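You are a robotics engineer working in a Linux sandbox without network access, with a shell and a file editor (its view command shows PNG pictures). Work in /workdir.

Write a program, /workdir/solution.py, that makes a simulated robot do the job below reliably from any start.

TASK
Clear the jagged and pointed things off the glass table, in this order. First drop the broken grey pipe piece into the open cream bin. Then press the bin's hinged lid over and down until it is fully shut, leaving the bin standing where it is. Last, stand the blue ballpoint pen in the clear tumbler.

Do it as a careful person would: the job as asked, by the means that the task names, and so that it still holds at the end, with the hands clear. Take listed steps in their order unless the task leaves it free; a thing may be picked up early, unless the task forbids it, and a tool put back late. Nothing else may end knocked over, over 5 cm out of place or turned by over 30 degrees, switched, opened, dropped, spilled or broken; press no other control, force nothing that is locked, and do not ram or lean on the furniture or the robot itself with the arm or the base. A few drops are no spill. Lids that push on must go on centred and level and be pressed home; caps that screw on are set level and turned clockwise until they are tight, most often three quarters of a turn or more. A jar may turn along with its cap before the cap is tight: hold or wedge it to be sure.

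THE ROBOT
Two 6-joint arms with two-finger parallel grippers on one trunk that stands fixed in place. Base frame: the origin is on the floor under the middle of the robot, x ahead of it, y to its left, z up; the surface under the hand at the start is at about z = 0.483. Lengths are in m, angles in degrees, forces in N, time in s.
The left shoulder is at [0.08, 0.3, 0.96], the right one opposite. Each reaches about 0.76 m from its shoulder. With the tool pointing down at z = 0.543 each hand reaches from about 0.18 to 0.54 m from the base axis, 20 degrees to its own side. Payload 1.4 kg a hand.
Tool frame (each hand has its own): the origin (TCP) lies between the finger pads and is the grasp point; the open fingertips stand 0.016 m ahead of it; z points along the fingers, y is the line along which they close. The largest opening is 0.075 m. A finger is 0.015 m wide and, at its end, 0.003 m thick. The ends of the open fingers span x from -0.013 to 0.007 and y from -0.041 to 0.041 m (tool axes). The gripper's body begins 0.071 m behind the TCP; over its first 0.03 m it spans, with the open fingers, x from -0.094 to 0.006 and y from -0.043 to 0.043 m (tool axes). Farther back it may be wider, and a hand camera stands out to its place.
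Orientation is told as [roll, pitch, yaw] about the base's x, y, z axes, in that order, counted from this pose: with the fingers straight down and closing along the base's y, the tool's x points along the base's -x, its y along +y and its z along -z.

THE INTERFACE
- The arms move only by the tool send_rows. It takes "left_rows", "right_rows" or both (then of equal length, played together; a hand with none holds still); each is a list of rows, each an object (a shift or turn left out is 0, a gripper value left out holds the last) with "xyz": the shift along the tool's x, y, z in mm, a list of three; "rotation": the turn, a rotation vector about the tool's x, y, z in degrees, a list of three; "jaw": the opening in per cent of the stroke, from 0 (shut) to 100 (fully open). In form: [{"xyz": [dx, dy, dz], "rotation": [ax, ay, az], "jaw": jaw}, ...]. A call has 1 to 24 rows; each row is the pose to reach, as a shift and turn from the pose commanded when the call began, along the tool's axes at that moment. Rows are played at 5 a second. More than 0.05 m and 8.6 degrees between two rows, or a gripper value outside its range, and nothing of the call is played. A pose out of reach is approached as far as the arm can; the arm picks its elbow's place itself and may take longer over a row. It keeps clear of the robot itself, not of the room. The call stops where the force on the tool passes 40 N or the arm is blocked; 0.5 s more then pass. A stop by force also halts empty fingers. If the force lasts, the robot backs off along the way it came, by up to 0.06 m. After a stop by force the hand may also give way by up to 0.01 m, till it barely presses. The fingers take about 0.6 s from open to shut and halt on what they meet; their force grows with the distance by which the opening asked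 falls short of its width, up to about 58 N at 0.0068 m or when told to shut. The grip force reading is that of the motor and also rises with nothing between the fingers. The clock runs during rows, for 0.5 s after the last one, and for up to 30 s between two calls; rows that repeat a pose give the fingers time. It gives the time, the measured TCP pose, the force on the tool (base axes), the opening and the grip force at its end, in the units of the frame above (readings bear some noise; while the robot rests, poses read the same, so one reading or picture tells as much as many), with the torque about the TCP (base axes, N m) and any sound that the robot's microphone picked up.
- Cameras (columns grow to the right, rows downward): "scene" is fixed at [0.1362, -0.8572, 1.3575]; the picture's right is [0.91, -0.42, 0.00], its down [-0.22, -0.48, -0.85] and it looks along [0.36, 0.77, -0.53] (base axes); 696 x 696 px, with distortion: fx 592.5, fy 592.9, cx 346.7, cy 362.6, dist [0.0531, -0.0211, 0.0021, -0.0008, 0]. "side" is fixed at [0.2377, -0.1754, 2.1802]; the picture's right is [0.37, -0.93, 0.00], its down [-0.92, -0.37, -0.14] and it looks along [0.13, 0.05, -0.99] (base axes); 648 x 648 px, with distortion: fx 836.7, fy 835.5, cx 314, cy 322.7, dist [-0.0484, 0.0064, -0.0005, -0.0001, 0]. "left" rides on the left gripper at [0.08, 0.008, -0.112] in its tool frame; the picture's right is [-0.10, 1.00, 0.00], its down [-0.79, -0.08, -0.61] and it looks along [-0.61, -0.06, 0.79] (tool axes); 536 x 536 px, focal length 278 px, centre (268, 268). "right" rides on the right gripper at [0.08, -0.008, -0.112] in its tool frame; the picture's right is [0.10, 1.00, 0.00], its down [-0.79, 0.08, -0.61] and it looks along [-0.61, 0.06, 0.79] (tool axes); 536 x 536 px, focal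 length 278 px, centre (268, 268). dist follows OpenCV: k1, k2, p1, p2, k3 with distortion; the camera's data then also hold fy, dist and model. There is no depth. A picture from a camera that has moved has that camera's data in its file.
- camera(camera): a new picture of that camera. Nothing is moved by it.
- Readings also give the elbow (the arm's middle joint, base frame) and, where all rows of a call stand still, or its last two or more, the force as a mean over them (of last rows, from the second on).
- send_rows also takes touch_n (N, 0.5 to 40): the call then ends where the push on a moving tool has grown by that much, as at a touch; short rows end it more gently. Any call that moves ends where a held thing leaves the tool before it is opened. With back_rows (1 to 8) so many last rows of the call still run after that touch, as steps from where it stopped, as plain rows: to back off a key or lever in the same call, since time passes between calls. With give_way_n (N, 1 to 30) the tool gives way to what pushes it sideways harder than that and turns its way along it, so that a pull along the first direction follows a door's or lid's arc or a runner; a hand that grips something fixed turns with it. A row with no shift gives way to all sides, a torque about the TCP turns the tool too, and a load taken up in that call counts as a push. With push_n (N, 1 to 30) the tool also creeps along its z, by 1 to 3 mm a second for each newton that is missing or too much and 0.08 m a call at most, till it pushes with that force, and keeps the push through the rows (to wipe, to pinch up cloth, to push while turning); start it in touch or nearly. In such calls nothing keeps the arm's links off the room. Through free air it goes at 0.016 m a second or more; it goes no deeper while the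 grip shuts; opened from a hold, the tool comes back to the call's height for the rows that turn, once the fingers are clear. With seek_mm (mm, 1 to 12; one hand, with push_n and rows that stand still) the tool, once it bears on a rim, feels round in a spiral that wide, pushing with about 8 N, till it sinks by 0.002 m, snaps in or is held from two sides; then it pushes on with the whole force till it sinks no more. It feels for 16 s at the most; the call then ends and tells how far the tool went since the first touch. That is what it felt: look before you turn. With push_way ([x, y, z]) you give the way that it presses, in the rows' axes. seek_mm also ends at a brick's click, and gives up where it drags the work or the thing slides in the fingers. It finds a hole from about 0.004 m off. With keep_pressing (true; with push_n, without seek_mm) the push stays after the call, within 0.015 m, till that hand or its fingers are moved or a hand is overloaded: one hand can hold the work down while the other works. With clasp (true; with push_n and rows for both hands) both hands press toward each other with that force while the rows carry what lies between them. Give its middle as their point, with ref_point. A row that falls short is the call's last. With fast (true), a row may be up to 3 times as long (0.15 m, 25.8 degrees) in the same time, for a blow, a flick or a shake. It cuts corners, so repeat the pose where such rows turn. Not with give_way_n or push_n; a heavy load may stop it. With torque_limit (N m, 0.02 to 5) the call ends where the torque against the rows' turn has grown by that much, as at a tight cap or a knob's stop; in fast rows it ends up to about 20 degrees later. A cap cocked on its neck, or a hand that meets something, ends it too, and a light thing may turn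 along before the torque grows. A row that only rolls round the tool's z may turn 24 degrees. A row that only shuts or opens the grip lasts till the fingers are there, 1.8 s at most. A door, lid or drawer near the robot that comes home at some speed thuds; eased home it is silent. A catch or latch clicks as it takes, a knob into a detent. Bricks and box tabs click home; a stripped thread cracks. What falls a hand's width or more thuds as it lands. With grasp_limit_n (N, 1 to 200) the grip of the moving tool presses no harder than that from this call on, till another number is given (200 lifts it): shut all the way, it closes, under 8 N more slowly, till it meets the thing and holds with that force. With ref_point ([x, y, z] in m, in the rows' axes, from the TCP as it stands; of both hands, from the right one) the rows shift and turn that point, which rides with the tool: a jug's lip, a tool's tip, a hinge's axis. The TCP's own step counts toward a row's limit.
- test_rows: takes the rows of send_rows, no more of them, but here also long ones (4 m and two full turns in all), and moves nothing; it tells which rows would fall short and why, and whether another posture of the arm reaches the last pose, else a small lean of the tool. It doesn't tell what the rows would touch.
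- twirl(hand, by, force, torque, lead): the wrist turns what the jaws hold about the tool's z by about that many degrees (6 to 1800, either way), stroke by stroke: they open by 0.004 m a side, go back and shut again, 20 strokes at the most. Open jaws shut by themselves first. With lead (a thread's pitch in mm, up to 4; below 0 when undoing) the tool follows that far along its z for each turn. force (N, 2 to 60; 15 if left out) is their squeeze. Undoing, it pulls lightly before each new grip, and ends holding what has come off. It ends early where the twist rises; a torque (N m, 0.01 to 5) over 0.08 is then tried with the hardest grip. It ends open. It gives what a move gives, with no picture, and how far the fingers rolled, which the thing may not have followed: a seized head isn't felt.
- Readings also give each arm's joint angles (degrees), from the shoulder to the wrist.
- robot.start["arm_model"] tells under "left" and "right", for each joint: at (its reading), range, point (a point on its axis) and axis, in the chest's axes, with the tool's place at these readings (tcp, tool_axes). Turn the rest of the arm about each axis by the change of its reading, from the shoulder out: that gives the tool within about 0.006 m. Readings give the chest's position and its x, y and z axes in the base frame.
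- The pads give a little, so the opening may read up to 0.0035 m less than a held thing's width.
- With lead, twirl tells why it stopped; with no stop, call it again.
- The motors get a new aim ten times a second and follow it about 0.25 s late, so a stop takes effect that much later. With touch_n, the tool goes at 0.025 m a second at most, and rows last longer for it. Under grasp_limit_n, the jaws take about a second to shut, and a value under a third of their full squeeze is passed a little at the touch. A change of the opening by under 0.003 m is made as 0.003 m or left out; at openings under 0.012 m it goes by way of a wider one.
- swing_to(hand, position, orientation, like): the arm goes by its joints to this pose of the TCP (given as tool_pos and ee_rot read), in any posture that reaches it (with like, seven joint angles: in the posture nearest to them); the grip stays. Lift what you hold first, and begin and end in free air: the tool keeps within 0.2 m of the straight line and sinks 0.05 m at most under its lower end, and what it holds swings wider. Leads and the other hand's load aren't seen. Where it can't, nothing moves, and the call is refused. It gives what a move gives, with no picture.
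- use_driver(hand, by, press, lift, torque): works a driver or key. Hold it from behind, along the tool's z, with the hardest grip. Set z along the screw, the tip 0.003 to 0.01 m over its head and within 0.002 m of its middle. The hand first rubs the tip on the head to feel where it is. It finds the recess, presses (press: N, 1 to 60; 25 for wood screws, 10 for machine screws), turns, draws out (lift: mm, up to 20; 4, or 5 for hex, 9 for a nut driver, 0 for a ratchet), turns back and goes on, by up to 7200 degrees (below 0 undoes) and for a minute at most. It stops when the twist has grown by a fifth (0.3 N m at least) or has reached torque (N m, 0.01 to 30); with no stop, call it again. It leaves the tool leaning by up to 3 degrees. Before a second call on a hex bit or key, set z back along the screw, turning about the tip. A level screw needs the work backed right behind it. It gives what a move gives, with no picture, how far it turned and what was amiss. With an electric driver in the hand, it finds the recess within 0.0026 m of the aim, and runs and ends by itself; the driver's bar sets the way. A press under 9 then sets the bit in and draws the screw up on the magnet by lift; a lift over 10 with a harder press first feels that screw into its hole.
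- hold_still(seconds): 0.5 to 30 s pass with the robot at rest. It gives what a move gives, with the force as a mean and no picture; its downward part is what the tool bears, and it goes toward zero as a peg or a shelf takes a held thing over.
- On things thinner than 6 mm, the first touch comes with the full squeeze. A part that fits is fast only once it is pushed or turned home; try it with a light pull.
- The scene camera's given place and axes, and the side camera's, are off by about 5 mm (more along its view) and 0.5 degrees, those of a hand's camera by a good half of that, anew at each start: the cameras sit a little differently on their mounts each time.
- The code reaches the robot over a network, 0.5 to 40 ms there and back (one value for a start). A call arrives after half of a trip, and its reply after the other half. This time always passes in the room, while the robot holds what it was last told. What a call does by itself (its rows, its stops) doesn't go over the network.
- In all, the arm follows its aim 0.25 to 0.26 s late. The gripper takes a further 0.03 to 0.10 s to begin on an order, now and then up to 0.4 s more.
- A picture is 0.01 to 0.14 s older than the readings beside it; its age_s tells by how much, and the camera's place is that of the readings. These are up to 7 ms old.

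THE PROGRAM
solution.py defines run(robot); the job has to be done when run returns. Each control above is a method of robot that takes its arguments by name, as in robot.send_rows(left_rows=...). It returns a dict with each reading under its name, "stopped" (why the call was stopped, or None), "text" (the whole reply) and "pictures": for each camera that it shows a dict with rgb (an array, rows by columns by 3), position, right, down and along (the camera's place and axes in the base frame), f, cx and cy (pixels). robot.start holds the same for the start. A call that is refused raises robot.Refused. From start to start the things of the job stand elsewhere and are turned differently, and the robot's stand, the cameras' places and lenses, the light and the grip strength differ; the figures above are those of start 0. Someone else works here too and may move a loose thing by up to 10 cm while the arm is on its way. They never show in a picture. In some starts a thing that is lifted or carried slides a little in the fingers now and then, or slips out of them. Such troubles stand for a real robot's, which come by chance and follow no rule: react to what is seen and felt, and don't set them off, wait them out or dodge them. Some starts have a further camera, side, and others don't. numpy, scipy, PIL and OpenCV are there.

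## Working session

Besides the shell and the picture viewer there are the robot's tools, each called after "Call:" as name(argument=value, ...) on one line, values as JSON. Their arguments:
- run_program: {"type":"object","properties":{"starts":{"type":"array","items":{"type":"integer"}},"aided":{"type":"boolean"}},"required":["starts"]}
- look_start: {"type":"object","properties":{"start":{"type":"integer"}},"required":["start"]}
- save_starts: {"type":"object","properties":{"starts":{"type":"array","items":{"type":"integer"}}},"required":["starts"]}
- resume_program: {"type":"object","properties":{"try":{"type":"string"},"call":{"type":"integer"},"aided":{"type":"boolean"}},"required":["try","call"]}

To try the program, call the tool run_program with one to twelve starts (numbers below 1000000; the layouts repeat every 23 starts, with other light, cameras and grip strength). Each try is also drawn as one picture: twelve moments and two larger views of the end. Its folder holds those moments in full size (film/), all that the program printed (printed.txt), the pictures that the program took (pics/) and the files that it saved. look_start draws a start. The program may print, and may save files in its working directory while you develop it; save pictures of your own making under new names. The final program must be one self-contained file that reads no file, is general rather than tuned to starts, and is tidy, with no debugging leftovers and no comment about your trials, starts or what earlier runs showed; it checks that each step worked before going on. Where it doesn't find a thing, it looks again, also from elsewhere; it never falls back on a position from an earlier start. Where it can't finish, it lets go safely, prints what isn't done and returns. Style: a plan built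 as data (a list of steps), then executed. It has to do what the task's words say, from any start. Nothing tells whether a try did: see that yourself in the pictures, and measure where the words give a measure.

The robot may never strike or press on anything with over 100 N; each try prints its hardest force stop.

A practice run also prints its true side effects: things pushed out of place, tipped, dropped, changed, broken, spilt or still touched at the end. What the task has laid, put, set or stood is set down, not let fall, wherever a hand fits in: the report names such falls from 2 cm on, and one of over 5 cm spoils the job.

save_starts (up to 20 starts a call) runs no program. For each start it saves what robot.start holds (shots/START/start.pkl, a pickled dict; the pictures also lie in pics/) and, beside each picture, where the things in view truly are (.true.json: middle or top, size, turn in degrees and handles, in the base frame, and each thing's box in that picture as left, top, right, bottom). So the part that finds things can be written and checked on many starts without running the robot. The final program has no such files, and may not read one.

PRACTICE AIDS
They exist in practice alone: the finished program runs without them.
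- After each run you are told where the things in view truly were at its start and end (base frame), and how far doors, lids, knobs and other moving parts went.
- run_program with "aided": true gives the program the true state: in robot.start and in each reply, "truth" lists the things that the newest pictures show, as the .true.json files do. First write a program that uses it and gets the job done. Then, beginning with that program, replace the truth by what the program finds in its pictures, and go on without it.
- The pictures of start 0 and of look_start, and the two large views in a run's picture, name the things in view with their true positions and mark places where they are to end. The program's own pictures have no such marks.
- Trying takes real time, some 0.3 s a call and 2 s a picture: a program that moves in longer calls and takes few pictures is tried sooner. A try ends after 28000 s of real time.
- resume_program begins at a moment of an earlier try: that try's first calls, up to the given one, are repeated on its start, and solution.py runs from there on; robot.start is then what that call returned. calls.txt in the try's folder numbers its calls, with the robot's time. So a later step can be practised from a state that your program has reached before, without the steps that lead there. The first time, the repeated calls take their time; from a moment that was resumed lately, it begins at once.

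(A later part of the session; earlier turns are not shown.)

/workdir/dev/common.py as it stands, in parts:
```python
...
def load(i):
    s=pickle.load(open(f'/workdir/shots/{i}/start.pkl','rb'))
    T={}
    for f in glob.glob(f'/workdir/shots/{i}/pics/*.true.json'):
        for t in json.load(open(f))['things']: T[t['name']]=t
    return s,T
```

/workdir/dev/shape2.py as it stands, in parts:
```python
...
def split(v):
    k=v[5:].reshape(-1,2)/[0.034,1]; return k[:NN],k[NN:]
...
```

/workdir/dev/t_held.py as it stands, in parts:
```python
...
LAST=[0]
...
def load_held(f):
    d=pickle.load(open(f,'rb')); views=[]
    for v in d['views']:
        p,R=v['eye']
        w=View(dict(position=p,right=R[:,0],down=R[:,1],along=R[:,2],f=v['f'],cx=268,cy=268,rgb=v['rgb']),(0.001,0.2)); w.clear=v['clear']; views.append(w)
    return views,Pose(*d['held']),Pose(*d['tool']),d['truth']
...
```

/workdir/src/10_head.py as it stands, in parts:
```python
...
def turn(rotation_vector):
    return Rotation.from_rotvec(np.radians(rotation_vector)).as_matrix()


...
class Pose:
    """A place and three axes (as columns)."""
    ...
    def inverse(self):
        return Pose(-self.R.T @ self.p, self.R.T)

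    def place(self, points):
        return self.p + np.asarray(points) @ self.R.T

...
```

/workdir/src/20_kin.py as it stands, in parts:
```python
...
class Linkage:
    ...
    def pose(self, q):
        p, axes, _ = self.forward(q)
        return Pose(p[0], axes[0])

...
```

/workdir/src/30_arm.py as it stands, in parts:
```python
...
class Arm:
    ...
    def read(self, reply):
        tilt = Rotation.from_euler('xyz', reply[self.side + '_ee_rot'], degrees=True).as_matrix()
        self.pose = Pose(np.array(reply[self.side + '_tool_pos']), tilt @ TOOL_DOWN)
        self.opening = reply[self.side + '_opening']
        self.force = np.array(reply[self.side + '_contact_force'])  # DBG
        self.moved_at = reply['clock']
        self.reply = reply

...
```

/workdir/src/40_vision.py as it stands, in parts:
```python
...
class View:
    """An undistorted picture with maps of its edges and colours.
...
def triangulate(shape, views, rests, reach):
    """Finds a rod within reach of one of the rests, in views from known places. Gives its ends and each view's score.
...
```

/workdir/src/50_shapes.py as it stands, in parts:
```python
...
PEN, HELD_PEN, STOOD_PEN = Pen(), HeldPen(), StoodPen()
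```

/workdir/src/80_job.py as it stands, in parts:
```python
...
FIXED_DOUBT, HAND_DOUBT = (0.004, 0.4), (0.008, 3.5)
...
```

View /workdir/dev/m1.jpg

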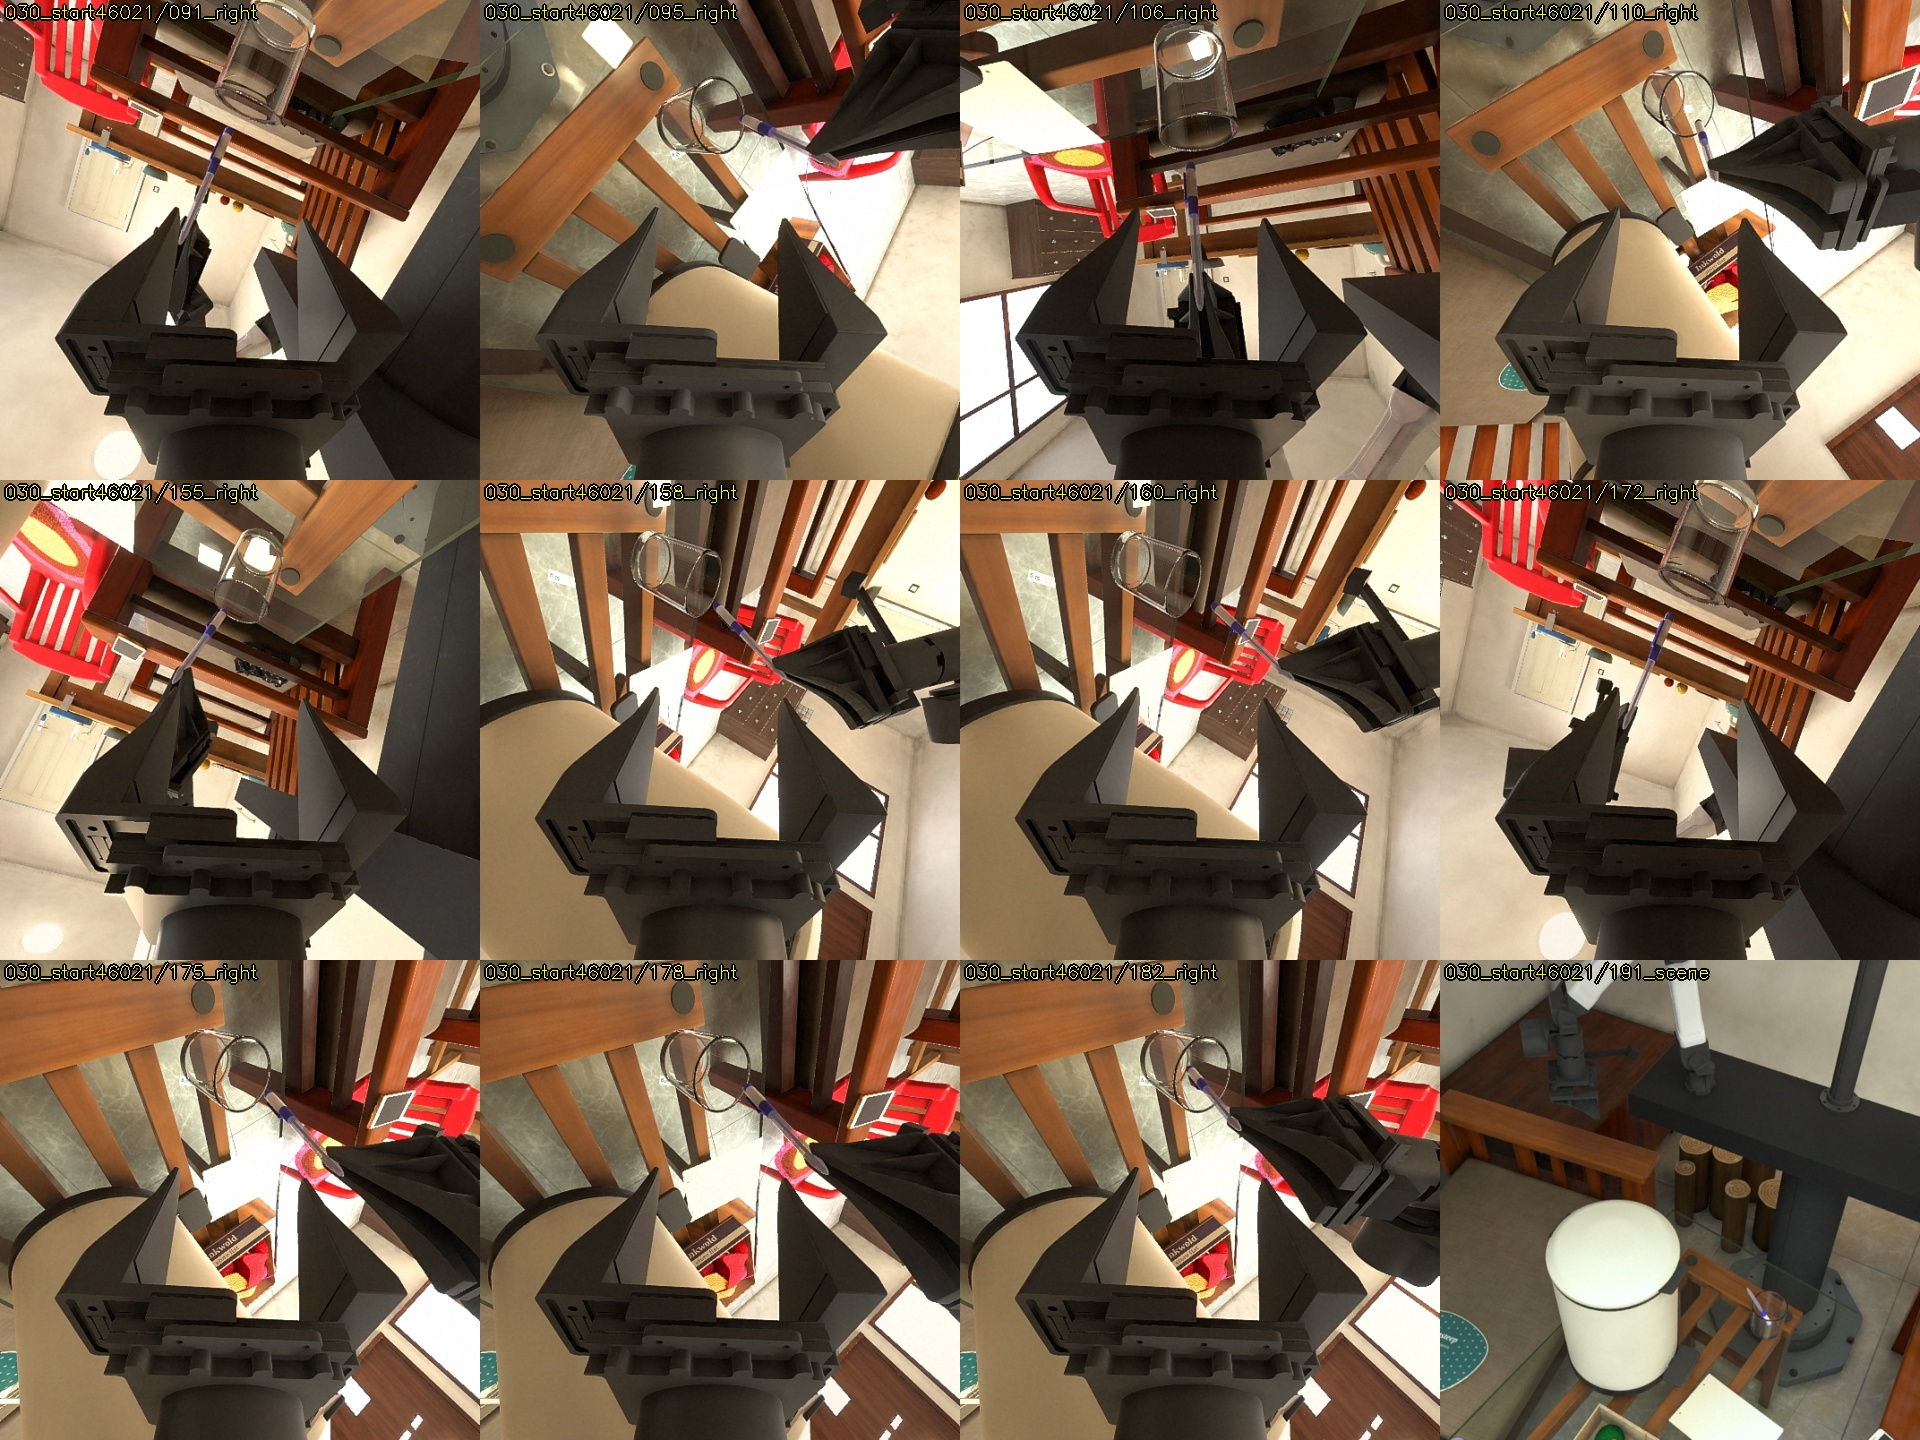

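```bash
cd /workdir; cat src/40_vision.py; cat dev/t_held.py; cat dev/t_replay.py
```

```text
# ---------------------------------------------------------------- pictures

EDGE_WAYS = 12  # directions that edges are sorted by
CHANCE = 0.3  # share of an outline that meets edges by chance


def ramp(x, zero, one):
    return np.clip((x - zero) / (one - zero), 0, 1).astype(np.float32)


def blur(image, sigma):
    return cv2.GaussianBlur(image, (0, 0), sigma)


class View:
    """An undistorted picture with maps of its edges and colours.

    The doubt tells how far the camera may be from its given place (m) and axes (degrees).
    """

    def __init__(self, picture, doubt):
        self.eye = eye_of(picture)
        self.doubt = doubt
        self.focal = np.array([picture['f'], picture.get('fy', picture['f'])])
        self.centre = np.array([picture['cx'], picture['cy']]) - 0.5
        rgb = np.asarray(picture['rgb'], np.float32)
        if picture.get('dist') is not None:
            lens = np.array([[self.focal[0], 0, self.centre[0]], [0, self.focal[1], self.centre[1]], [0, 0, 1]])
            distortion = np.array(picture['dist'], float)
            grid = cv2.initUndistortRectifyMap(lens, distortion, None, lens, rgb.shape[1::-1], cv2.CV_32FC1)
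            rgb = cv2.remap(rgb, *grid, cv2.INTER_CUBIC, borderMode=cv2.BORDER_REPLICATE).clip(0, 255)
        self.rgb = rgb  # DBG
        self.size = np.array(rgb.shape[1::-1])
        self.clear = np.zeros(rgb.shape[:2], np.uint8)
        self.clear[3:-3, 3:-3] = 1
        red, green, blue = np.moveaxis(np.log(blur(rgb, 0.7) + 15), -1, 0)
        light = (red + green + blue) / 3
        tones = np.stack([light, 1.2 * (red - blue), 1.2 * (green - (red + blue) / 2)], -1)
        self.slope = [cv2.Sobel(tones, cv2.CV_32F, dx, 1 - dx, scale=1 / 8) for dx in (1, 0)]
        gx, gy = self.slope
        self.steep = np.sqrt(dot(gx, gx) + dot(gy, gy))
        self.faint = max(1.6 * float(np.percentile(self.steep, 30)), 0.008)
        bright = light - np.percentile(light, 50)
        grain = np.linalg.norm(np.dstack([g - blur(g, 1.0) for g in self.slope]), axis=-1)
        self.maps = {
            'tinted': np.maximum(ramp(np.abs(red - blue - 0.1), 0.35, 0.6), ramp(red - green, 0.2, 0.35)),
            'rough': ramp(blur(grain, 1.0), 0.5 * self.faint, 2 * self.faint),
            'blue': ramp(blue - np.maximum(red, green), 0.1, 0.4),
            'lilac': ramp((red + blue) / 2 - green, 0.0, 0.06) * ramp(red - blue, 0.3, 0.1),
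            'pale': ramp(bright, -0.1, 0.4) * ramp(np.abs(red - blue - 0.15), 0.6, 0.4) * ramp(red - green, 0.3, 0.2),
            'dark': ramp(bright, -0.1, -0.6) * ramp(np.abs(red - blue), 0.45, 0.25),
        }
        self.stacks = {}

    def settle(self, eye):
        """Takes this as the camera's true place and axes."""
        self.eye, self.doubt = eye, (0.001, 0.2)

    def pixels(self, local):
        return local[..., :2] / np.maximum(local[..., 2:], 1e-3) * self.focal + self.centre

    def project(self, points, eye=None):
        eye = eye or self.eye
        return self.pixels((points - eye.p) @ eye.R)

    def hide(self, points, eye=None):
        """Leaves out the part of the picture that a solid with these corners covers."""
        eye = eye or self.eye
        points = points[(points - eye.p) @ eye.R[:, 2] > 0.01]
        if len(points) > 2:
            corners = np.clip(self.project(points, eye), -9000, 9000).astype(np.int32)
            cv2.fillConvexPoly(self.clear, cv2.convexHull(corners), 0)
            self.stacks.clear()

    def hide_balls(self, centres, radii):
        for local, radius in zip((centres - self.eye.p) @ self.eye.R, radii):
            if local[2] > max(radius, 0.3 * np.linalg.norm(local)):
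                middle = self.pixels(local).astype(int).tolist()
                cv2.circle(self.clear, middle, int(radius * self.focal[0] / local[2]), 0, -1)
        self.stacks.clear()

    def sample(self, image, pixels):
        grid = pixels.reshape(len(pixels), -1, 2).astype(np.float32)
        values = cv2.remap(image, grid[..., 0], grid[..., 1], cv2.INTER_LINEAR)
        return values.reshape(pixels.shape[:-1] + image.shape[2:])

    def edges_across(self, pixels, normals, reach):
        """Offsets along the normals, and for each pixel and offset how surely an edge runs across there."""
        offsets = np.arange(-reach - 0.5, reach + 0.75, 0.5)
        places = pixels[:, None] + offsets[:, None] * normals[:, None]
        gx, gy = (self.sample(g, places) for g in self.slope)
        nx, ny = normals[:, 0, None, None], normals[:, 1, None, None]
        across, along = np.linalg.norm(gx * nx + gy * ny, axis=-1), np.linalg.norm(gy * nx - gx * ny, axis=-1)
        peak = (across[:, 1:-1] >= across[:, 2:]) & (across[:, 1:-1] > across[:, :-2])
        sure = ramp(across, 0.7 * self.faint, 2.5 * self.faint) * ramp(along / (across + 1e-6), 0.7, 0.3)
        return offsets[1:-1], (sure * self.sample(self.clear, places))[:, 1:-1] * peak

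    def stack(self, slop):
        """Edge maps for each direction, widened by the slop in pixels, and the colour maps behind them."""
        slop = max(1, round(slop))
        if slop not in self.stacks:
            gx, gy = self.slope
            way = 0.5 * np.arctan2(2 * dot(gx, gy), dot(gx, gx) - dot(gy, gy))
            sure = ramp(self.steep, 0.7 * self.faint, 2.5 * self.faint) * self.clear
            sure *= ramp(self.steep / (cv2.dilate(self.steep, np.ones((3, 3))) + 1e-6), 0.6, 0.9)
            disc = cv2.getStructuringElement(cv2.MORPH_ELLIPSE, (2 * slop + 1,) * 2)
            layers = []
            for k in range(EDGE_WAYS):
                near = blur(sure * ramp(np.cos(2 * (way - np.pi * k / EDGE_WAYS)), 0.75, 0.93), 0.8)
                near = blur(cv2.dilate(np.minimum(1.6 * near, 1), disc), 0.5 * slop)
                layers.append(near - 0.5 * cv2.blur(near, (10 * slop + 1,) * 2) - 0.5 * CHANCE)
            self.stacks[slop] = np.stack(layers + [blur(m, 0.4 * slop) for m in self.maps.values()]) * self.clear
        return self.stacks[slop]


@dataclass
class Sighting:
    """A thing as found in a picture, with the place of the camera that fits it."""
    score: float
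    pose: Pose
    eye: Pose


def edge_pixels(shape, view, pose, eye):
    points, tangents = shape.outline(pose.inverse().place(eye.p))
    pixels = view.project(pose.place(points), eye)
    along = view.project(pose.place(points + 1e-4 * tangents), eye) - pixels
    along /= np.linalg.norm(along, axis=1, keepdims=True) + 1e-9
    return points, pixels, along[:, ::-1] * [-1, 1]


def rate(shape, view, pose, eye):
    """How well the picture bears the shape out at this pose: about 0 by chance, 1 at best."""
    _, pixels, normals = edge_pixels(shape, view, pose, eye)
    blurred = max(1.0, shape.blur * view.focal[0] / np.linalg.norm(pose.p - eye.p))
    offsets, sure = view.edges_across(pixels, normals, math.ceil(2 * blurred))
    found = (sure * ramp(np.abs(offsets), 2 * blurred, blurred)).max(1)
    score = shape.edge_weight * np.mean((found - CHANCE) * view.sample(view.clear, pixels))
    for name, weight, points in shape.patches(pose.inverse().place(eye.p)):
        pixels = view.project(pose.place(points), eye)
        score += weight * np.mean(view.sample(view.maps[name], pixels) * view.sample(view.clear, pixels))
    return float(score)


ON_TABLE = np.array([0.05, 0.05, 0, 0, 0, 30])


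def fit(shape, view, pose, eye=None, slop=0.005, give=ON_TABLE, axes=np.eye(3)):
    """Draws the shape's outline onto the picture's edges.

    The give tells how far the thing may shift along the axes and turn about them; the camera gives by its doubt.
    """
    eye = eye or view.eye
    spread = np.r_[give, [view.doubt[0]] * 3, [view.doubt[1]] * 3]
    x = np.r_[np.zeros(6), eye.p - view.eye.p, turn_of(eye.R @ view.eye.R.T)] / np.maximum(spread, 1e-9)

    def moved(x):
        d = x * spread
        return (Pose(pose.p + axes @ d[:3], turn(axes @ d[3:6]) @ pose.R),
                Pose(view.eye.p + d[6:9], turn(d[9:]) @ view.eye.R))

    widest = max(1.5, slop * view.focal[0] / np.linalg.norm(pose.p - eye.p))
    for sigma in np.geomspace(widest, 1.0, 10):
        thing, camera = moved(x)
        points, pixels, normals = edge_pixels(shape, view, thing, camera)
        offsets, sure = view.edges_across(pixels, normals, math.ceil(2.5 * sigma))
        sure = sure * np.exp(-0.5 * (offsets / sigma) ** 2)
        miss = sure @ offsets / (sure.sum(1) + 1e-9)
        weight = sure.sum(1) / (sure.sum(1) + 0.3) * 40 / len(points) / (0.5 + 0.3 * sigma ** 2)
        placed = thing.place(points)
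        local = (placed - camera.p) @ camera.R
        pull = normals * view.focal / np.maximum(local[:, 2:], 0.01)
        pull = np.c_[pull, -dot(pull, local[:, :2]) / np.maximum(local[:, 2], 0.01)] @ camera.R.T
        slopes = np.c_[pull @ axes, np.radians(np.cross(placed - thing.p, pull)) @ axes,
                       -pull, -np.radians(np.cross(placed - camera.p, pull))] * spread
        x = x + np.linalg.solve(slopes.T @ (slopes * weight[:, None]) + np.eye(12), slopes.T @ (weight * miss) - x)
    thing, camera = moved(x)
    return Sighting(rate(shape, view, thing, camera) - 0.004 * x[6:] @ x[6:], thing, camera)


def rough_scores(shape, view, eye, stack, pose, shifts):
    """The shape's scores in the view's stack of maps, at this pose shifted by each of the shifts."""
    points, _, normals = edge_pixels(shape, view, pose, eye)
    ways = np.round(np.arctan2(normals[:, 1], normals[:, 0]) * EDGE_WAYS / np.pi).astype(int) % EDGE_WAYS
    parts = [(ways[::2], shape.edge_weight, points[::2])]
    parts += [(np.full(len(p), EDGE_WAYS + list(view.maps).index(name)), weight, p)
              for name, weight, p in shape.patches(pose.inverse().place(eye.p))]
    layers, weights, points = map(np.concatenate, zip(*[(n, np.full(len(p), w / len(p)), p) for n, w, p in parts]))
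    local = ((pose.place(points) - eye.p) @ eye.R)[None] + (shifts @ eye.R)[:, None]
    at = np.clip(view.pixels(local) + 0.5, 0, view.size - 1).astype(np.int32)
    return stack[layers, at[..., 1], at[..., 0]] @ weights


def search(shape, view, low, high, rests, eye=None, keep=10, give=ON_TABLE):
    """The best sightings of the shape in any of the rest poses, shifted level by between low and high."""
    eye = eye or view.eye
    step = shape.step
    distance = np.linalg.norm(np.r_[np.add(low, high) / 2, 0] + rests[0].p - eye.p)
    stack = view.stack(0.7 * step * view.focal[0] / distance)
    tile = step * max(4, round(0.12 * distance / step))
    rough = []
    for corner in itertools.product(*(np.arange(a, b + step / 2, tile) for a, b in zip(low, high))):
        spots = np.array([(x, y, 0) for x in np.arange(corner[0], min(corner[0] + tile, high[0] + step) - 1e-6, step)
                          for y in np.arange(corner[1], min(corner[1] + tile, high[1] + step) - 1e-6, step)])
        centre = spots.mean(0)
        seen = view.project(spots + rests[0].p, eye)
        if not ((seen > -20) & (seen < view.size + 20)).all(1).any():
            continue
        for rest in rests:
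            scores = rough_scores(shape, view, eye, stack, rest.shifted(centre), spots - centre)
            rough += [(scores[k], rest.shifted(spots[k])) for k in np.argsort(-scores)[:4]]
    picked = []
    for _, pose in sorted(rough, key=lambda r: -r[0]):
        if not any(pose.near(other, 2.5 * step, 20) for other in picked):
            picked.append(pose)
            if len(picked) == keep:
                break
    return sorted((fit(shape, view, pose, eye, step, give) for pose in picked), key=lambda s: -s.score)


def best_shifts(shape, views, poses, step, count):
    """The poses, each shifted by up to count steps to where the views bear it out best; the best come first."""
    shifts = step * np.column_stack(combinations(*[np.arange(-count, count + 1)] * 3))
    stacks = [view.stack(0.7 * step * view.focal[0] / np.linalg.norm(poses[0].p - view.eye.p)) for view in views]
    scores = [sum(rough_scores(shape, view, view.eye, stack, pose, shifts) for view, stack in zip(views, stacks))
              for pose in poses]
    return [poses[k].shifted(shifts[scores[k].argmax()]) for k in np.argsort([-s.max() for s in scores])]


def triangulate(shape, views, rests, reach):
    """Finds a rod within reach of one of the rests, in views from known places. Gives its ends and each view's score.

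    Each view is matched on its own and counts only across its line of sight, so small errors of its place do no harm.
    """
    def matched(view, pose):
        for step, angle in ((0.003, 4), (0.002, 2.5), (0.001, 1.5)):
            turns = turn(np.column_stack(combinations([0], [-angle, 0, angle], [-angle, 0, angle])))
            pose = best_shifts(shape, [view], [Pose(pose.p, pose.R @ R) for R in turns], step, 2)[0]
        return Sighting(rate(shape, view, pose, view.eye), pose, view.eye)

    leads = best_shifts(shape, views, rests, reach / 8, 8)[:3]
    matches = [(lead, [matched(view, lead) for view in views]) for lead in leads]
    lead, seen = max(matches, key=lambda match: sum(s.score for s in match[1]))
    ends = []
    for end in np.outer([-1, 1], [shape.half_length, 0, 0]):
        points = [s.pose.place(end) for s in seen] + [lead.place(end)]
        rays = [unit(point - s.eye.p) for point, s in zip(points, seen)]
        weights = [(np.eye(3) - np.outer(ray, ray)) * ramp(s.score, 0.2, 0.6) for ray, s in zip(rays, seen)]
        weights.append(0.04 * np.eye(3))
        ends.append(np.linalg.solve(sum(weights), sum(w @ point for w, point in zip(weights, points))))
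    DBG_SEEN(views, seen)
    return np.array(ends), [s.score for s in seen]


def agreed(shape, sightings, strictness=1):
    """The pose that the views, each with its list of sightings, bear out best together, or None."""
    best, place = strictness * shape.enough, None
    for lead in itertools.chain(*sightings):
        alike = [[s for s in seen if s.score > shape.chance and s.pose.near(lead.pose, 0.045, 17)]
                 for seen in sightings]
        backers = [max(seen, key=lambda s: s.score) for seen in alike if seen]
        merit = sum(s.score - shape.chance for s in backers)
        if merit > best:
            rays = np.array([s.eye.p - s.pose.p for s in backers])
            weights = (rays[:, 2] / dot(rays, rays)) ** 2
            axes = max(backers, key=lambda s: s.score).pose.R
            best, place = merit, Pose(np.average([s.pose.p for s in backers], 0, weights), axes)
    return place


exec(open('/workdir/dev/vt.py').read())
import glob
LAST=[0]
def DBG_SEEN(v,s): LAST[0]=s
def load_held(f):
    d=pickle.load(open(f,'rb')); views=[]
    for v in d['views']:
        p,R=v['eye']
        w=View(dict(position=p,right=R[:,0],down=R[:,1],along=R[:,2],f=v['f'],cx=268,cy=268,rgb=v['rgb']),(0.001,0.2)); w.clear=v['clear']; views.append(w)
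    return views,Pose(*d['held']),Pose(*d['tool']),d['truth']
if __name__=='__main__':
    ims=[]
    for f in sys.argv[1:]:
        views,held,tool,T=load_held(f)
        grip=np.array([held.inverse().p[0],0,0])
        def swung(angle):
            axes=turn([0,angle,0])@held.R
            return Pose(held.place(grip)-axes@grip,axes)
        t=time.time()
        ends,sc=triangulate(HELD_PEN,views,[swung(a) for a in range(-42,43,6)],0.045)
        tp=T['ballpoint pen']; w=tool.place(ends); d=unit(w[1]-w[0])
        print(f[5:],np.round(sc,2),np.round(1000*(w.mean(0)-tp['centre'])),d,round(bearing(d)),tp['yaw'],round(np.degrees(np.arcsin(abs(d[2])))),tp['tilt'],round(time.time()-t,1))
        ims.append(np.vstack([draw(PEN,v,s,260) for v,s in zip(views,LAST[0])]))
    rows=[np.hstack(ims[i:i+6]+[ims[0]*0]*(6-len(ims[i:i+6]))) for i in range(0,len(ims),6)]
    cv2.imwrite('dev/m1.jpg',np.vstack(rows))
exec(open('/workdir/dev/t_pen_plan.py').read().split("def one")[0])
import json,PIL.Image
def pic(f):
    p=json.load(open(f+'.json')); p['rgb']=np.array(PIL.Image.open(f+'.png').convert('RGB')); return p
def DBG(*a): print(*a)
def DBG_ERR(*a): return ''
s,T=load(46010); job=Job(Fake(s))
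for a in job.arms: a.told=a.linkage.pose(a.rest)
d='/workdir/runs/025_start46010/pics/'
def views(*n):
    out=[View(pic(d+f),FIXED_DOUBT) for f in n]
    for v in out:
        for a in job.arms: v.hide_balls(*a.balls())
    return out
for n in (('020_scene','021_side'),('022_scene','023_side')):
    job.fixed_views=lambda: views(*n)
    print(job.glance([TUMBLER,PIPE]))
    P=job.places[PIPE]; print(P.p,bearing(P.R[:,0]),P.R[2], job.bin)
    for arm in job.arms:
        room=job.room(arm,[PIPE],alone=True); m,g=pipe_grasp(room,P); print(arm.side,m,g and drop_pose(room,job.bin,g.held)[0])
```

```bash
cd /workdir; cat src/50_shapes.py; cat dev/build.py
```

```text
# ---------------------------------------------------------------- the things' shapes
# A shape gives, in its own frame and for an eye there, its outline (points and tangents)
# and its patches (a colour map, the weight that it has, and points).
# It also tells the poses that it may rest in, the step of a search for it, the score that chance
# gives, by how much sightings have to beat that, and the score that will do from close by.


def lying(height, yaw_step, tilts=((0, 0, 0),)):
    return [Pose((TABLE + height) * UP, turn(yaw * UP) @ turn(tilt))
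            for tilt in tilts for yaw in range(0, 360, yaw_step)]


def ring(radius, z, angles):
    out = heading(angles)
    return radius * out + z * UP, np.cross(UP, out)


def stroke(a, b, n):
    return np.linspace(a, b, 2 * n + 1)[1::2], np.tile(unit(np.subtract(b, a)), (n, 1))


def joined(parts):
    return tuple(np.vstack(column) for column in zip(*parts))


def facing(eye, radius):
    """The bearing of the eye from an upright cylinder's axis, and half the angle of wall that it sees."""
    return bearing(eye), math.degrees(math.acos(min(1.0, radius / math.hypot(eye[0], eye[1]))))


def flanks(eye, low, high, n):
    """The two outlines of an upright cone between two (radius, height) pairs."""
    radius = low[0] + (high[0] - low[0]) * (eye[2] - low[1]) / (high[1] - low[1])
    toward, half = facing(eye, abs(radius))
    if half < 20:
        return []
    return [stroke(*(r * heading(toward + side * half) + z * UP for r, z in (low, high)), n) for side in (-1, 1)]


class Pipe:
    """An arch of pipe wall round the y axis; one broken end runs out into a spike.

    Each end is told as pairs of an angle round the axis and a y.
    It rests on its two long edges or, upset, on its round back or its blunt end.
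    """
    radius, wall, thinnest = 0.0338, 0.003, 0.0015
    blunt = np.array([(-38, -12), (3, -22), (52, -32), (105, -40), (135, -39.5), (178, -30), (218, -16)]) / [1, 1000]
    jagged = np.array([(-38, 43), (5, 117), (36.5, 35), (56, 28), (91, 21), (108, 23), (124, 19.5), (143, 22.5),
                       (173, 23.5), (218, 39)]) / [1, 1000]
    balls = np.array([(0, -0.008, 0.003, 0.044), (0, 0.015, 0, 0.044),
                      (0.031, 0.06, 0, 0.022), (0.033, 0.097, 0.002, 0.02)])
    name, rests = 'pipe piece', lying(0.021, 9)
    upsets = lying(radius, 9, [(0, roll, 0) for roll in (120, 135, 153, 174)]) + lying(0.023, 12, [(63, 7, 0)])
    edge_weight, blur, step, chance, enough, close_by = 1.4, 0.0008, 0.005, 0.25, 0.2, 0.22

    def __init__(self):
        loop = np.vstack([self.blunt[:1], self.jagged, self.blunt[::-1]])
        length = np.r_[0, np.cumsum(np.linalg.norm(np.diff(loop, axis=0) * [math.radians(self.radius), 1], axis=1))]
        marks = np.arange(0.002, length[-1], 0.004)
        angle, y = (np.interp([marks, marks + 1e-5], length, column) for column in loop.T)
        self.border, self.border_normal = self.surface(angle[0], y[0])
        self.border_tangent = unit(self.surface(angle[1], y[1])[0] - self.border)
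        self.cut_normal = np.cross(self.border_tangent, self.border_normal)
        angle, y = (g.ravel() for g in np.meshgrid(np.arange(-25, 215, 15.0), np.arange(-0.035, 0.11, 0.01)))
        self.skin, self.skin_normal = (a[self.covers(angle, y, 0.005)] for a in self.surface(angle, y))

    def surface(self, angle, y):
        normal = heading(angle)[:, [0, 2, 1]]
        return self.radius * normal + np.outer(y, [0, 1, 0]), normal

    def covers(self, angle, y, inset=0.0):
        angle = (angle + 90) % 360 - 90
        return ((y > np.interp(angle, *self.blunt.T, left=1, right=1) + inset)
                & (y < np.interp(angle, *self.jagged.T) - inset * np.where(y > 0.04, 4, 1)))

    def shown(self, points, normals, eye):
        ray = eye - points
        far = -2 * self.radius * dot(normals, ray) / (ray[:, 0] ** 2 + ray[:, 2] ** 2)
        exits = points + far[:, None] * ray
        through = far * np.linalg.norm(ray, axis=1) > 0.002
        return ~(through & self.covers(np.degrees(np.arctan2(exits[:, 2], exits[:, 0])), exits[:, 1], -0.001))

    def outline(self, eye):
        ray = eye - self.border
        inner = dot(self.cut_normal, ray) * dot(self.border_normal, ray) > 0
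        points = self.border - self.wall * self.border_normal * inner[:, None]
        shown = self.shown(self.border, self.border_normal, eye)
        toward, half = facing(eye[[0, 2]], self.radius)
        y = np.tile(np.arange(-0.04, 0.11, 0.004), 2)
        angle = toward + np.repeat([-half, half], len(y) // 2)
        sides = self.surface(angle, y)[0][self.covers(angle, y)]
        return joined([(points[shown], self.border_tangent[shown]), (sides, np.tile([0, 1.0, 0], (len(sides), 1)))])

    def patches(self, eye):
        square_on = dot(self.skin_normal, unit(eye - self.skin))
        broad = np.argsort(-square_on + 10 * np.maximum(self.skin[:, 1] - 0.03, 0))[:24]
        return [('tinted', -1.0, self.skin[::2]), ('rough', -0.5, self.skin[broad])]

    def solid(self, pose):
        return balls(pose.place(self.balls[:, :3]), self.balls[:, 3])

    def holds(self):
        """Pairs of points to shut the fingers on, the opening for them and how much worse they hold.

        They are the wall's two faces, opposite sides of the arch, and its two ends.
        """
        angle, y = combinations(np.arange(-30.0, 201, 10), [0, 0.01, 0.054, 0.062, 0.07])
        outside, outward = self.surface(angle, y)
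        whole = self.covers(angle, y, 0.004)
        yield outside[whole], (outside - self.wall * outward)[whole], 0.04, 0
        for span, worse in ((180, 0), (160, 0.01)):
            both = whole & self.covers(angle + span, y, 0.004)
            yield outside[both], self.surface(angle + span, y)[0][both], STROKE, worse
        angle = np.arange(80.0, 211, 10)
        yield *(self.surface(angle, np.interp(angle, *end.T))[0] for end in (self.blunt, self.jagged)), STROKE, 0.025


class Pen:
    """A capped pen along the x axis, its point at the plus end."""
    half_length, cap_radius, barrel_radius, thinnest = 0.07, 0.0047, 0.004, 0.003
    balls = np.array([(x, 0, 0, 0.01) for x in np.linspace(-0.062, 0.062, 7)])
    name, rests, upsets = 'pen', lying(cap_radius, 6), []
    edge_weight, blur, step, chance, enough, close_by = 0.4, 0.0008, 0.004, 0.55, 0.15, 0.6

    @staticmethod
    def sideways(eye):
        return unit(np.cross([1.0, 0, 0], eye))

    @staticmethod
    def spots(first, last, n):
        return stroke([first, 0, 0], [last, 0, 0], n)[0]

    def outline(self, eye):
        side = self.sideways(eye)

        def at(x, r):
            return np.array([x, 0, 0]) + r * side

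        parts = [stroke(at(x, -0.004), at(x, 0.004), 4) for x in (-0.07, -0.061, -0.029, -0.012)]
        for s in (-1, 1):
            parts += [stroke(at(-0.066, s * self.cap_radius), at(-0.013, s * self.cap_radius), 12),
                      stroke(at(-0.011, s * self.barrel_radius), at(0.055, s * self.barrel_radius), 14),
                      stroke(at(0.056, s * self.barrel_radius), at(0.07, s * 0.001), 5)]
        return joined(parts)

    def patches(self, eye):
        around = [self.spots(-0.07, 0.07, 8) + s * 0.014 * self.sideways(eye) for s in (-1, 1)]
        around = np.vstack(around + [self.spots(-0.085, -0.077, 2), self.spots(-0.005, 0.02, 3)])
        return [('blue', 0.2, self.spots(-0.069, -0.062, 2)), ('blue', 0.3, self.spots(-0.027, -0.014, 4)),
                ('pale', 0.12, self.spots(-0.057, -0.033, 5)), ('lilac', 0.1, self.spots(-0.008, 0.055, 8)),
                ('blue', -0.6, around)]

    def solid(self, pose):
        return cylinder(pose.p, pose.R[:, 0], self.cap_radius, self.half_length)


class HeldPen(Pen):
    """The pen between fingers, which hide the middle of its cap, as its clip may."""

    def patches(self, eye):
        around = np.vstack([self.spots(-0.07, 0.07, 8) + s * 0.014 * self.sideways(eye) for s in (-1, 1)])
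        return [('blue', 0.25, self.spots(-0.0695, -0.062, 3)), ('blue', 0.25, self.spots(-0.028, -0.0125, 5)),
                ('blue', -0.25, self.spots(-0.079, -0.071, 3)), ('blue', -0.25, self.spots(-0.011, -0.002, 3)),
                ('lilac', 0.1, self.spots(-0.008, 0.06, 8)), ('blue', -0.4, around)]


class Tumbler:
    """A clear glass that stands on its origin."""
    radius, foot_radius, height, floor = 0.039, 0.033, 0.092, 0.012
    name, rests, upsets = 'tumbler', lying(0, 360), []
    edge_weight, blur, step, chance, enough, close_by = 1.4, 0.0012, 0.005, 0.18, 0.15, 0.23

    def outline(self, eye):
        toward, half = facing(eye, self.foot_radius)
        parts = [ring(self.radius - 0.001, self.height - 0.001, np.arange(0, 360, 4.5)),
                 ring(self.foot_radius - 0.003, self.floor, np.arange(0, 360, 15.0))]
        if half > 20:
            parts.append(ring(self.foot_radius, 0.001, toward + np.linspace(-half, half, 16)))
        return joined(parts + flanks(eye, (self.foot_radius, 0.0), (self.radius, self.height), 12))

    def patches(self, eye):
        return []

    def solid(self, pose):
        return cylinder(pose.p + self.height / 2 * UP, UP, self.radius, self.height / 2)


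class StoodPen(Pen):
    """The pen as it leans across the tumbler, on either end; the glass dulls it."""
    chance = 0.35

    def __init__(self):
        self.rests = []
        for toward, lean, end in itertools.product(range(0, 360, 15), (27, 35), (-1, 1)):
            shaft = unit(heading(toward) * math.tan(math.radians(lean)) + UP)
            foot = (TABLE + Tumbler.floor) * UP - 0.025 * heading(toward)
            axes = axes_from(heading(toward + 90), end * shaft)[:, [2, 0, 1]]
            self.rests.append(Pose(foot + self.half_length * shaft, axes))


class Drum:
    """The bin's body: a cream wall with a dark rim and foot."""
    radius, height = 0.125, 0.345
    name, rests = 'bin', lying(0, 360)
    edge_weight, blur, step, chance, enough = 0.7, 0.0015, 0.008, 0.2, 0.17

    def outline(self, eye):
        toward, half = facing(eye, self.radius)
        near = toward + np.linspace(-half, half, 24)
        parts = [ring(self.radius - 0.003, self.height, np.arange(0, 360, 5.0))]
        if half > 20:
            parts += [ring(self.radius - 0.003, z, near) for z in (0.025, self.height - 0.013)]
        return joined(parts + flanks(eye, (self.radius - 0.003, 0.03), (self.radius - 0.003, self.height - 0.02), 20))

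    def patches(self, eye):
        toward, half = facing(eye, self.radius)
        near = toward + np.linspace(-0.8, 0.8, 7) * half
        wall = np.vstack([ring(self.radius, z, near)[0] for z in (0.07, 0.15, 0.23, 0.3)])
        mouth = np.vstack([ring(r, self.height, np.arange(0, 360, 30.0))[0] for r in (0.05, 0.1)])
        return [('pale', 0.25, wall), ('dark', 0.25, mouth), ('rough', -0.3, wall)]


class Lid:
    """The bin's lid, with its origin on the hinge, x toward its free edge and z out of its top."""
    radius, skirt, crown = 0.125, 0.012, 0.028
    middle = np.array([0.126, 0, 0])
    edge_weight, blur = 0.8, 0.002

    def outline(self, eye):
        angles = np.arange(0, 360, 4.0)
        points, tangents = ring(self.radius, 0.0, angles)
        skirt_seen = dot(heading(angles), eye - self.middle - points) > 0
        return points + self.middle + np.outer(skirt_seen == (eye[2] < 0), self.skirt * UP), tangents

    def patches(self, eye):
        face = self.middle + np.vstack([ring(r, 0.006, np.arange(0, 360, 20.0))[0] for r in (0.05, 0.1)])
        return [('pale', 0.45, face), ('rough', -0.3, face)]


PIPE, TUMBLER, DRUM, LID = Pipe(), Tumbler(), Drum(), Lid()
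PEN, HELD_PEN, STOOD_PEN = Pen(), HeldPen(), StoodPen()


import sys,glob
parts=sorted(glob.glob('/workdir/src/*.py'))
if 'final' in sys.argv:
    text=''.join(l for p in parts for l in open(p) if 'DBG' not in l)
else:
    text=''.join(open(p).read() for p in parts[:1]+['/workdir/dev/dbg.py']+parts[1:])
compile(text,'solution.py','exec')
open('/workdir/solution.py','w').write(text.rstrip()+'\n'); print(len(text.split('\n')),'lines')
```

```bash
cd /workdir; cat dev/vt.py; cat dev/dbg.py; ls runs/*/held*.pkl 2>/dev/null | wc -l; ls runs | sed 's/_start.*//' | uniq -c; df -h /workdir | tail -1; nproc
```

```text
import sys; sys.path.insert(0,'/workdir/dev')
from common import *; from mont import mont
import time
exec(''.join(open('/workdir/'+f).read() for f in ['src/10_head.py','dev/dbg.py','src/20_kin.py','src/30_arm.py','src/40_vision.py','src/50_shapes.py','src/60_bin.py','src/70_plans.py']))
np.set_printoptions(precision=3,suppress=True,linewidth=200)
def true_pose(name,T):
    if name=='pipe':
        t=T['broken pipe piece']; R=turn(t['yaw']*UP); return Pose(np.array([*t['centre'][:2],0.504])-R[:,1]*0.038,R)
    if name=='pen':
        t=T['ballpoint pen']; return Pose(np.array([*t['centre'][:2],0.4877]),turn(t['yaw']*UP))
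    if name=='tum':
        t=T['tumbler']; return Pose(np.array([*t.get('top',t.get('centre'))[:2],TABLE]),np.eye(3))
    if name=='bin':
        t=T['pedal bin']; return Pose(np.array([*t['centre'][:2],TABLE]),turn((t['yaw']-90)*UP))
SH={'pipe':PIPE,'pen':PEN,'tum':TUMBLER,'bin':DRUM}
def draw(shape,view,s,sz=250,others=(),g=0.8):
    _,u,_=edge_pixels(shape,view,s.pose,s.eye); allu=np.vstack([u]+[edge_pixels(shape,view,o.pose,o.eye)[1] for o in others])
    lo,hi=np.maximum(allu.min(0),0),np.minimum(allu.max(0),view.size); c=(lo+hi)/2; h=max(hi-lo)/2+8; kk=sz/2/h
    M=np.array([[kk,0,sz/2-kk*c[0]],[0,kk,sz/2-kk*c[1]]])
    im=cv2.warpAffine(view.rgb[...,::-1]*(0.6+0.4*view.clear[...,None]).astype('f'),M,(sz,sz),flags=cv2.INTER_CUBIC).astype(float)
    im=(255*np.clip(im/max(np.percentile(im,95),1),0,1)**g).astype(np.uint8).copy()
    for p in u: cv2.circle(im,tuple(int(round(a)) for a in M@np.r_[p,1]),1,(255,0,0),-1)
    for o in others:
        for p in edge_pixels(shape,view,o.pose,o.eye)[1]: cv2.circle(im,tuple(int(round(a)) for a in M@np.r_[p,1]),1,(0,0,255),-1)
    return im
def dyaw(a,b): return (bearing(a.R[:,0])-bearing(b.R[:,0])+180)%360-180

class Fake:
    def __init__(s,st): s.start=st
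def DBG2(*a): pass
def DBG(*a): pass
import pickle
TRUTH, COUNT = {}, [0]
np.set_printoptions(precision=3, suppress=True, linewidth=200)
def DBG(*a):
    with open('log.txt', 'a') as f:
        print(*[np.round(x, 4) if isinstance(x, np.ndarray) else (round(float(x), 4) if isinstance(x, float) else x) for x in a], file=f)
def extra(r):
    skip = ('clock', 'left_', 'right_', 'chest', 'right joints', 'left joints')
    return [l for l in r['text'].split('\n') if not l.startswith(skip)], r['clock']
def truth(r): return {t['name']: t for t in r.get('truth') or []}
def DBG_TRUTH(r): TRUTH.update(truth(r))
def DBG_LID(): return TRUTH.get('pedal bin lid', {}).get('now')
def DBG_ERR(shape, pose):
    t = TRUTH.get({'pipe piece': 'broken pipe piece', 'pen': 'ballpoint pen', 'tumbler': 'tumbler', 'bin': 'pedal bin'}[shape.name])
    if not t: return ''
    c = np.array(t.get('centre', t.get('top')))
    mine = pose.place([0, 0.038, 0]) if shape.name == 'pipe piece' else pose.p
    return 'ERR %s yaw %.0f/%.0f tilt %s' % (np.round(1000 * (mine - c)), bearing(pose.R[:, 0]), t['yaw'], t.get('tilt'))
def DBG_SNAP(job, cam):
    r = job.robot.camera(camera=cam); DBG_TRUTH(r)
    DBG('snap', cam, [(n[:6], t.get('centre'), t.get('yaw'), t.get('tilt')) for n, t in truth(r).items() if n in ('broken pipe piece', 'ballpoint pen')])
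def DBG_DRAW(shape, view, s):
    im = (view.rgb[..., ::-1] * (0.6 + 0.4 * view.clear[..., None])).astype(np.uint8).copy()
    for p in edge_pixels(shape, view, s.pose, s.eye)[1]:
        if np.abs(p).max() < 5000: cv2.circle(im, (int(round(p[0])), int(round(p[1]))), 1, (0, 255, 0), -1)
    COUNT[0] += 1
    cv2.imwrite('fit%02d.jpg' % COUNT[0], im)


def DBG_DUMP(views, held, tool):
    COUNT[0] += 1
    pickle.dump(dict(views=[dict(rgb=v.rgb.astype(np.uint8), clear=v.clear, eye=(v.eye.p, v.eye.R), f=v.focal[0]) for v in views], held=(held.p, held.R), tool=(tool.p, tool.R), truth=dict(TRUTH)), open('held%02d.pkl' % COUNT[0], 'wb'))


def DBG_SEEN(views, seen):
    for v, s in zip(views, seen): DBG_DRAW(PEN, v, s)


def DBG_RESUME(robot):
    if robot.start['clock'] < 1: return
    s = pickle.load(open('/workdir/shots/46010/start.pkl', 'rb'))
    pics = {}
    for c in ('scene', 'side', 'left', 'right'):
        r = robot.camera(camera=c); pics[c] = r['pictures'][c]
    DBG('keys', list(r), list(robot.start)); robot.start = {**s, **robot.start, 'pictures': pics}


202
      1 003
      1 004
      1 005
      1 006
      1 009
      1 010
      1 011
      2 012
      3 013
      6 014
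      7 015
      7 016
      1 017
      1 018
      7 019
      8 020
      8 021
      6 022
      6 023
      7 024
      8 025
      2 027
      1 028
      1 029
      8 030
/dev/vda        252G  4.7G   77G   6% /
2
```

```bash
cd /workdir; cat > dev/t_maps.py <<'E'
exec(open('/workdir/dev/vt.py').read())
import json,PIL.Image
def pic(f):
    p=json.load(open(f+'.json')); p['rgb']=np.array(PIL.Image.open(f+'.png').convert('RGB')); return p
d='/workdir/runs/030_start46021/pics/'
rows=[]
for n,(u,v) in (('091',(205,180)),('095',(305,138)),('106',(232,220)),('110',(265,140)),('155',(205,160)),('158',(260,155)),('160',(280,160))):
    w=View(pic(d+n+'_right'),HAND_DOUBT); k=536/480; u,v=int(u*k),int(v*k)
    c=lambda im: cv2.resize(im[v-60:v+60,u-60:u+60],(270,270),interpolation=cv2.INTER_NEAREST)
    g=lambda m: np.dstack([c(m)*255]*3)
    rows.append(np.vstack([c(w.rgb[...,::-1]),g(w.maps['blue']),g(w.maps['lilac'])]))
    print(n,w.faint,w.rgb[400:430,230:330].mean((0,1)))
cv2.imwrite('dev/m1.jpg',np.hstack(rows))
E
python dev/t_maps.py
```

```text
Traceback (most recent call last):
  File "/workdir/dev/t_maps.py", line 8, in <module>
    w=View(pic(d+n+'_right'),HAND_DOUBT); k=536/480; u,v=int(u*k),int(v*k)
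                             ^^^^^^^^^^
NameError: name 'HAND_DOUBT' is not defined
```

View /workdir/dev/m1.jpg

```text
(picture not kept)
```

```bash
cd /workdir; sed -i 's/HAND_DOUBT/(0.008,3.5)/' dev/t_maps.py; python dev/t_maps.py
```

```text
091 0.022634339332580567 [33.181 25.522 18.564]
095 0.02023276686668396 [58.938 52.133 43.044]
106 0.026772767305374146 [25.778 19.769 14.133]
110 0.022085022926330567 [61.262 53.36  43.211]
155 0.022623245418071748 [36.953 30.375 22.633]
158 0.01873781830072403 [43.142 36.549 28.636]
160 0.018856194615364075 [41.355 34.95  27.279][ WARN:0@1.105] global loadsave.cpp:1063 imwrite_ Unsupported depth image for selected encoder is fallbacked to CV_8U.
```

View /workdir/dev/m1.jpg

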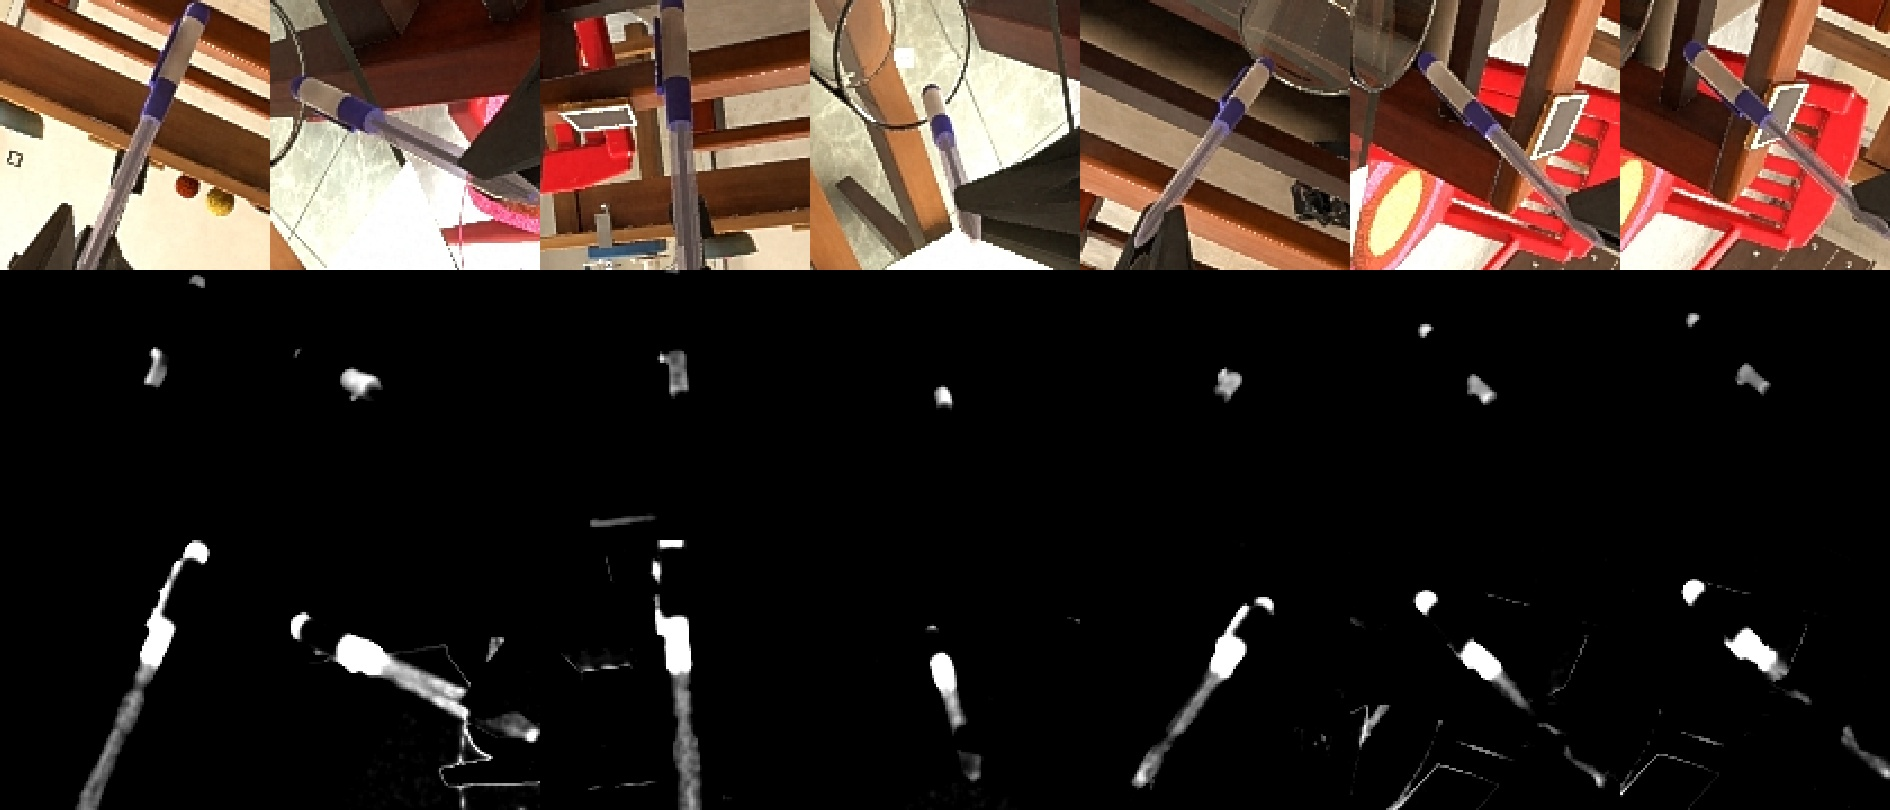

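```bash
cd /workdir; cat > dev/t_cast.py <<'E'
exec(open('/workdir/dev/t_held.py').read().split("if __name__")[0])
from multiprocessing import Pool
def one(f):
    try: views,held,tool,T=load_held(f)
    except Exception as e: return []
    grip=np.array([held.inverse().p[0],0,0])
    def swung(angle):
        axes=turn([0,angle,0])@held.R
        return Pose(held.place(grip)-axes@grip,axes)
    ends,sc=triangulate(HELD_PEN,views,[swung(a) for a in range(-42,43,6)],0.045)
    return [dict(f=f,i=i,score=s.score,pose=(s.pose.p,s.pose.R),ends=ends) for i,s in enumerate(LAST[0])]
if __name__=='__main__':
    fs=sorted(glob.glob('runs/*/held*.pkl'))
    with Pool(2) as p: out=sum(p.map(one,fs),[])
    pickle.dump(out,open('dev/cast.pkl','wb')); print(len(out))
E
time OMP_NUM_THREADS=1 OPENBLAS_NUM_THREADS=1 python dev/t_cast.py
```

```text
404
real	3m3.698s
user	4m47.518s
sys	0m13.466s
```

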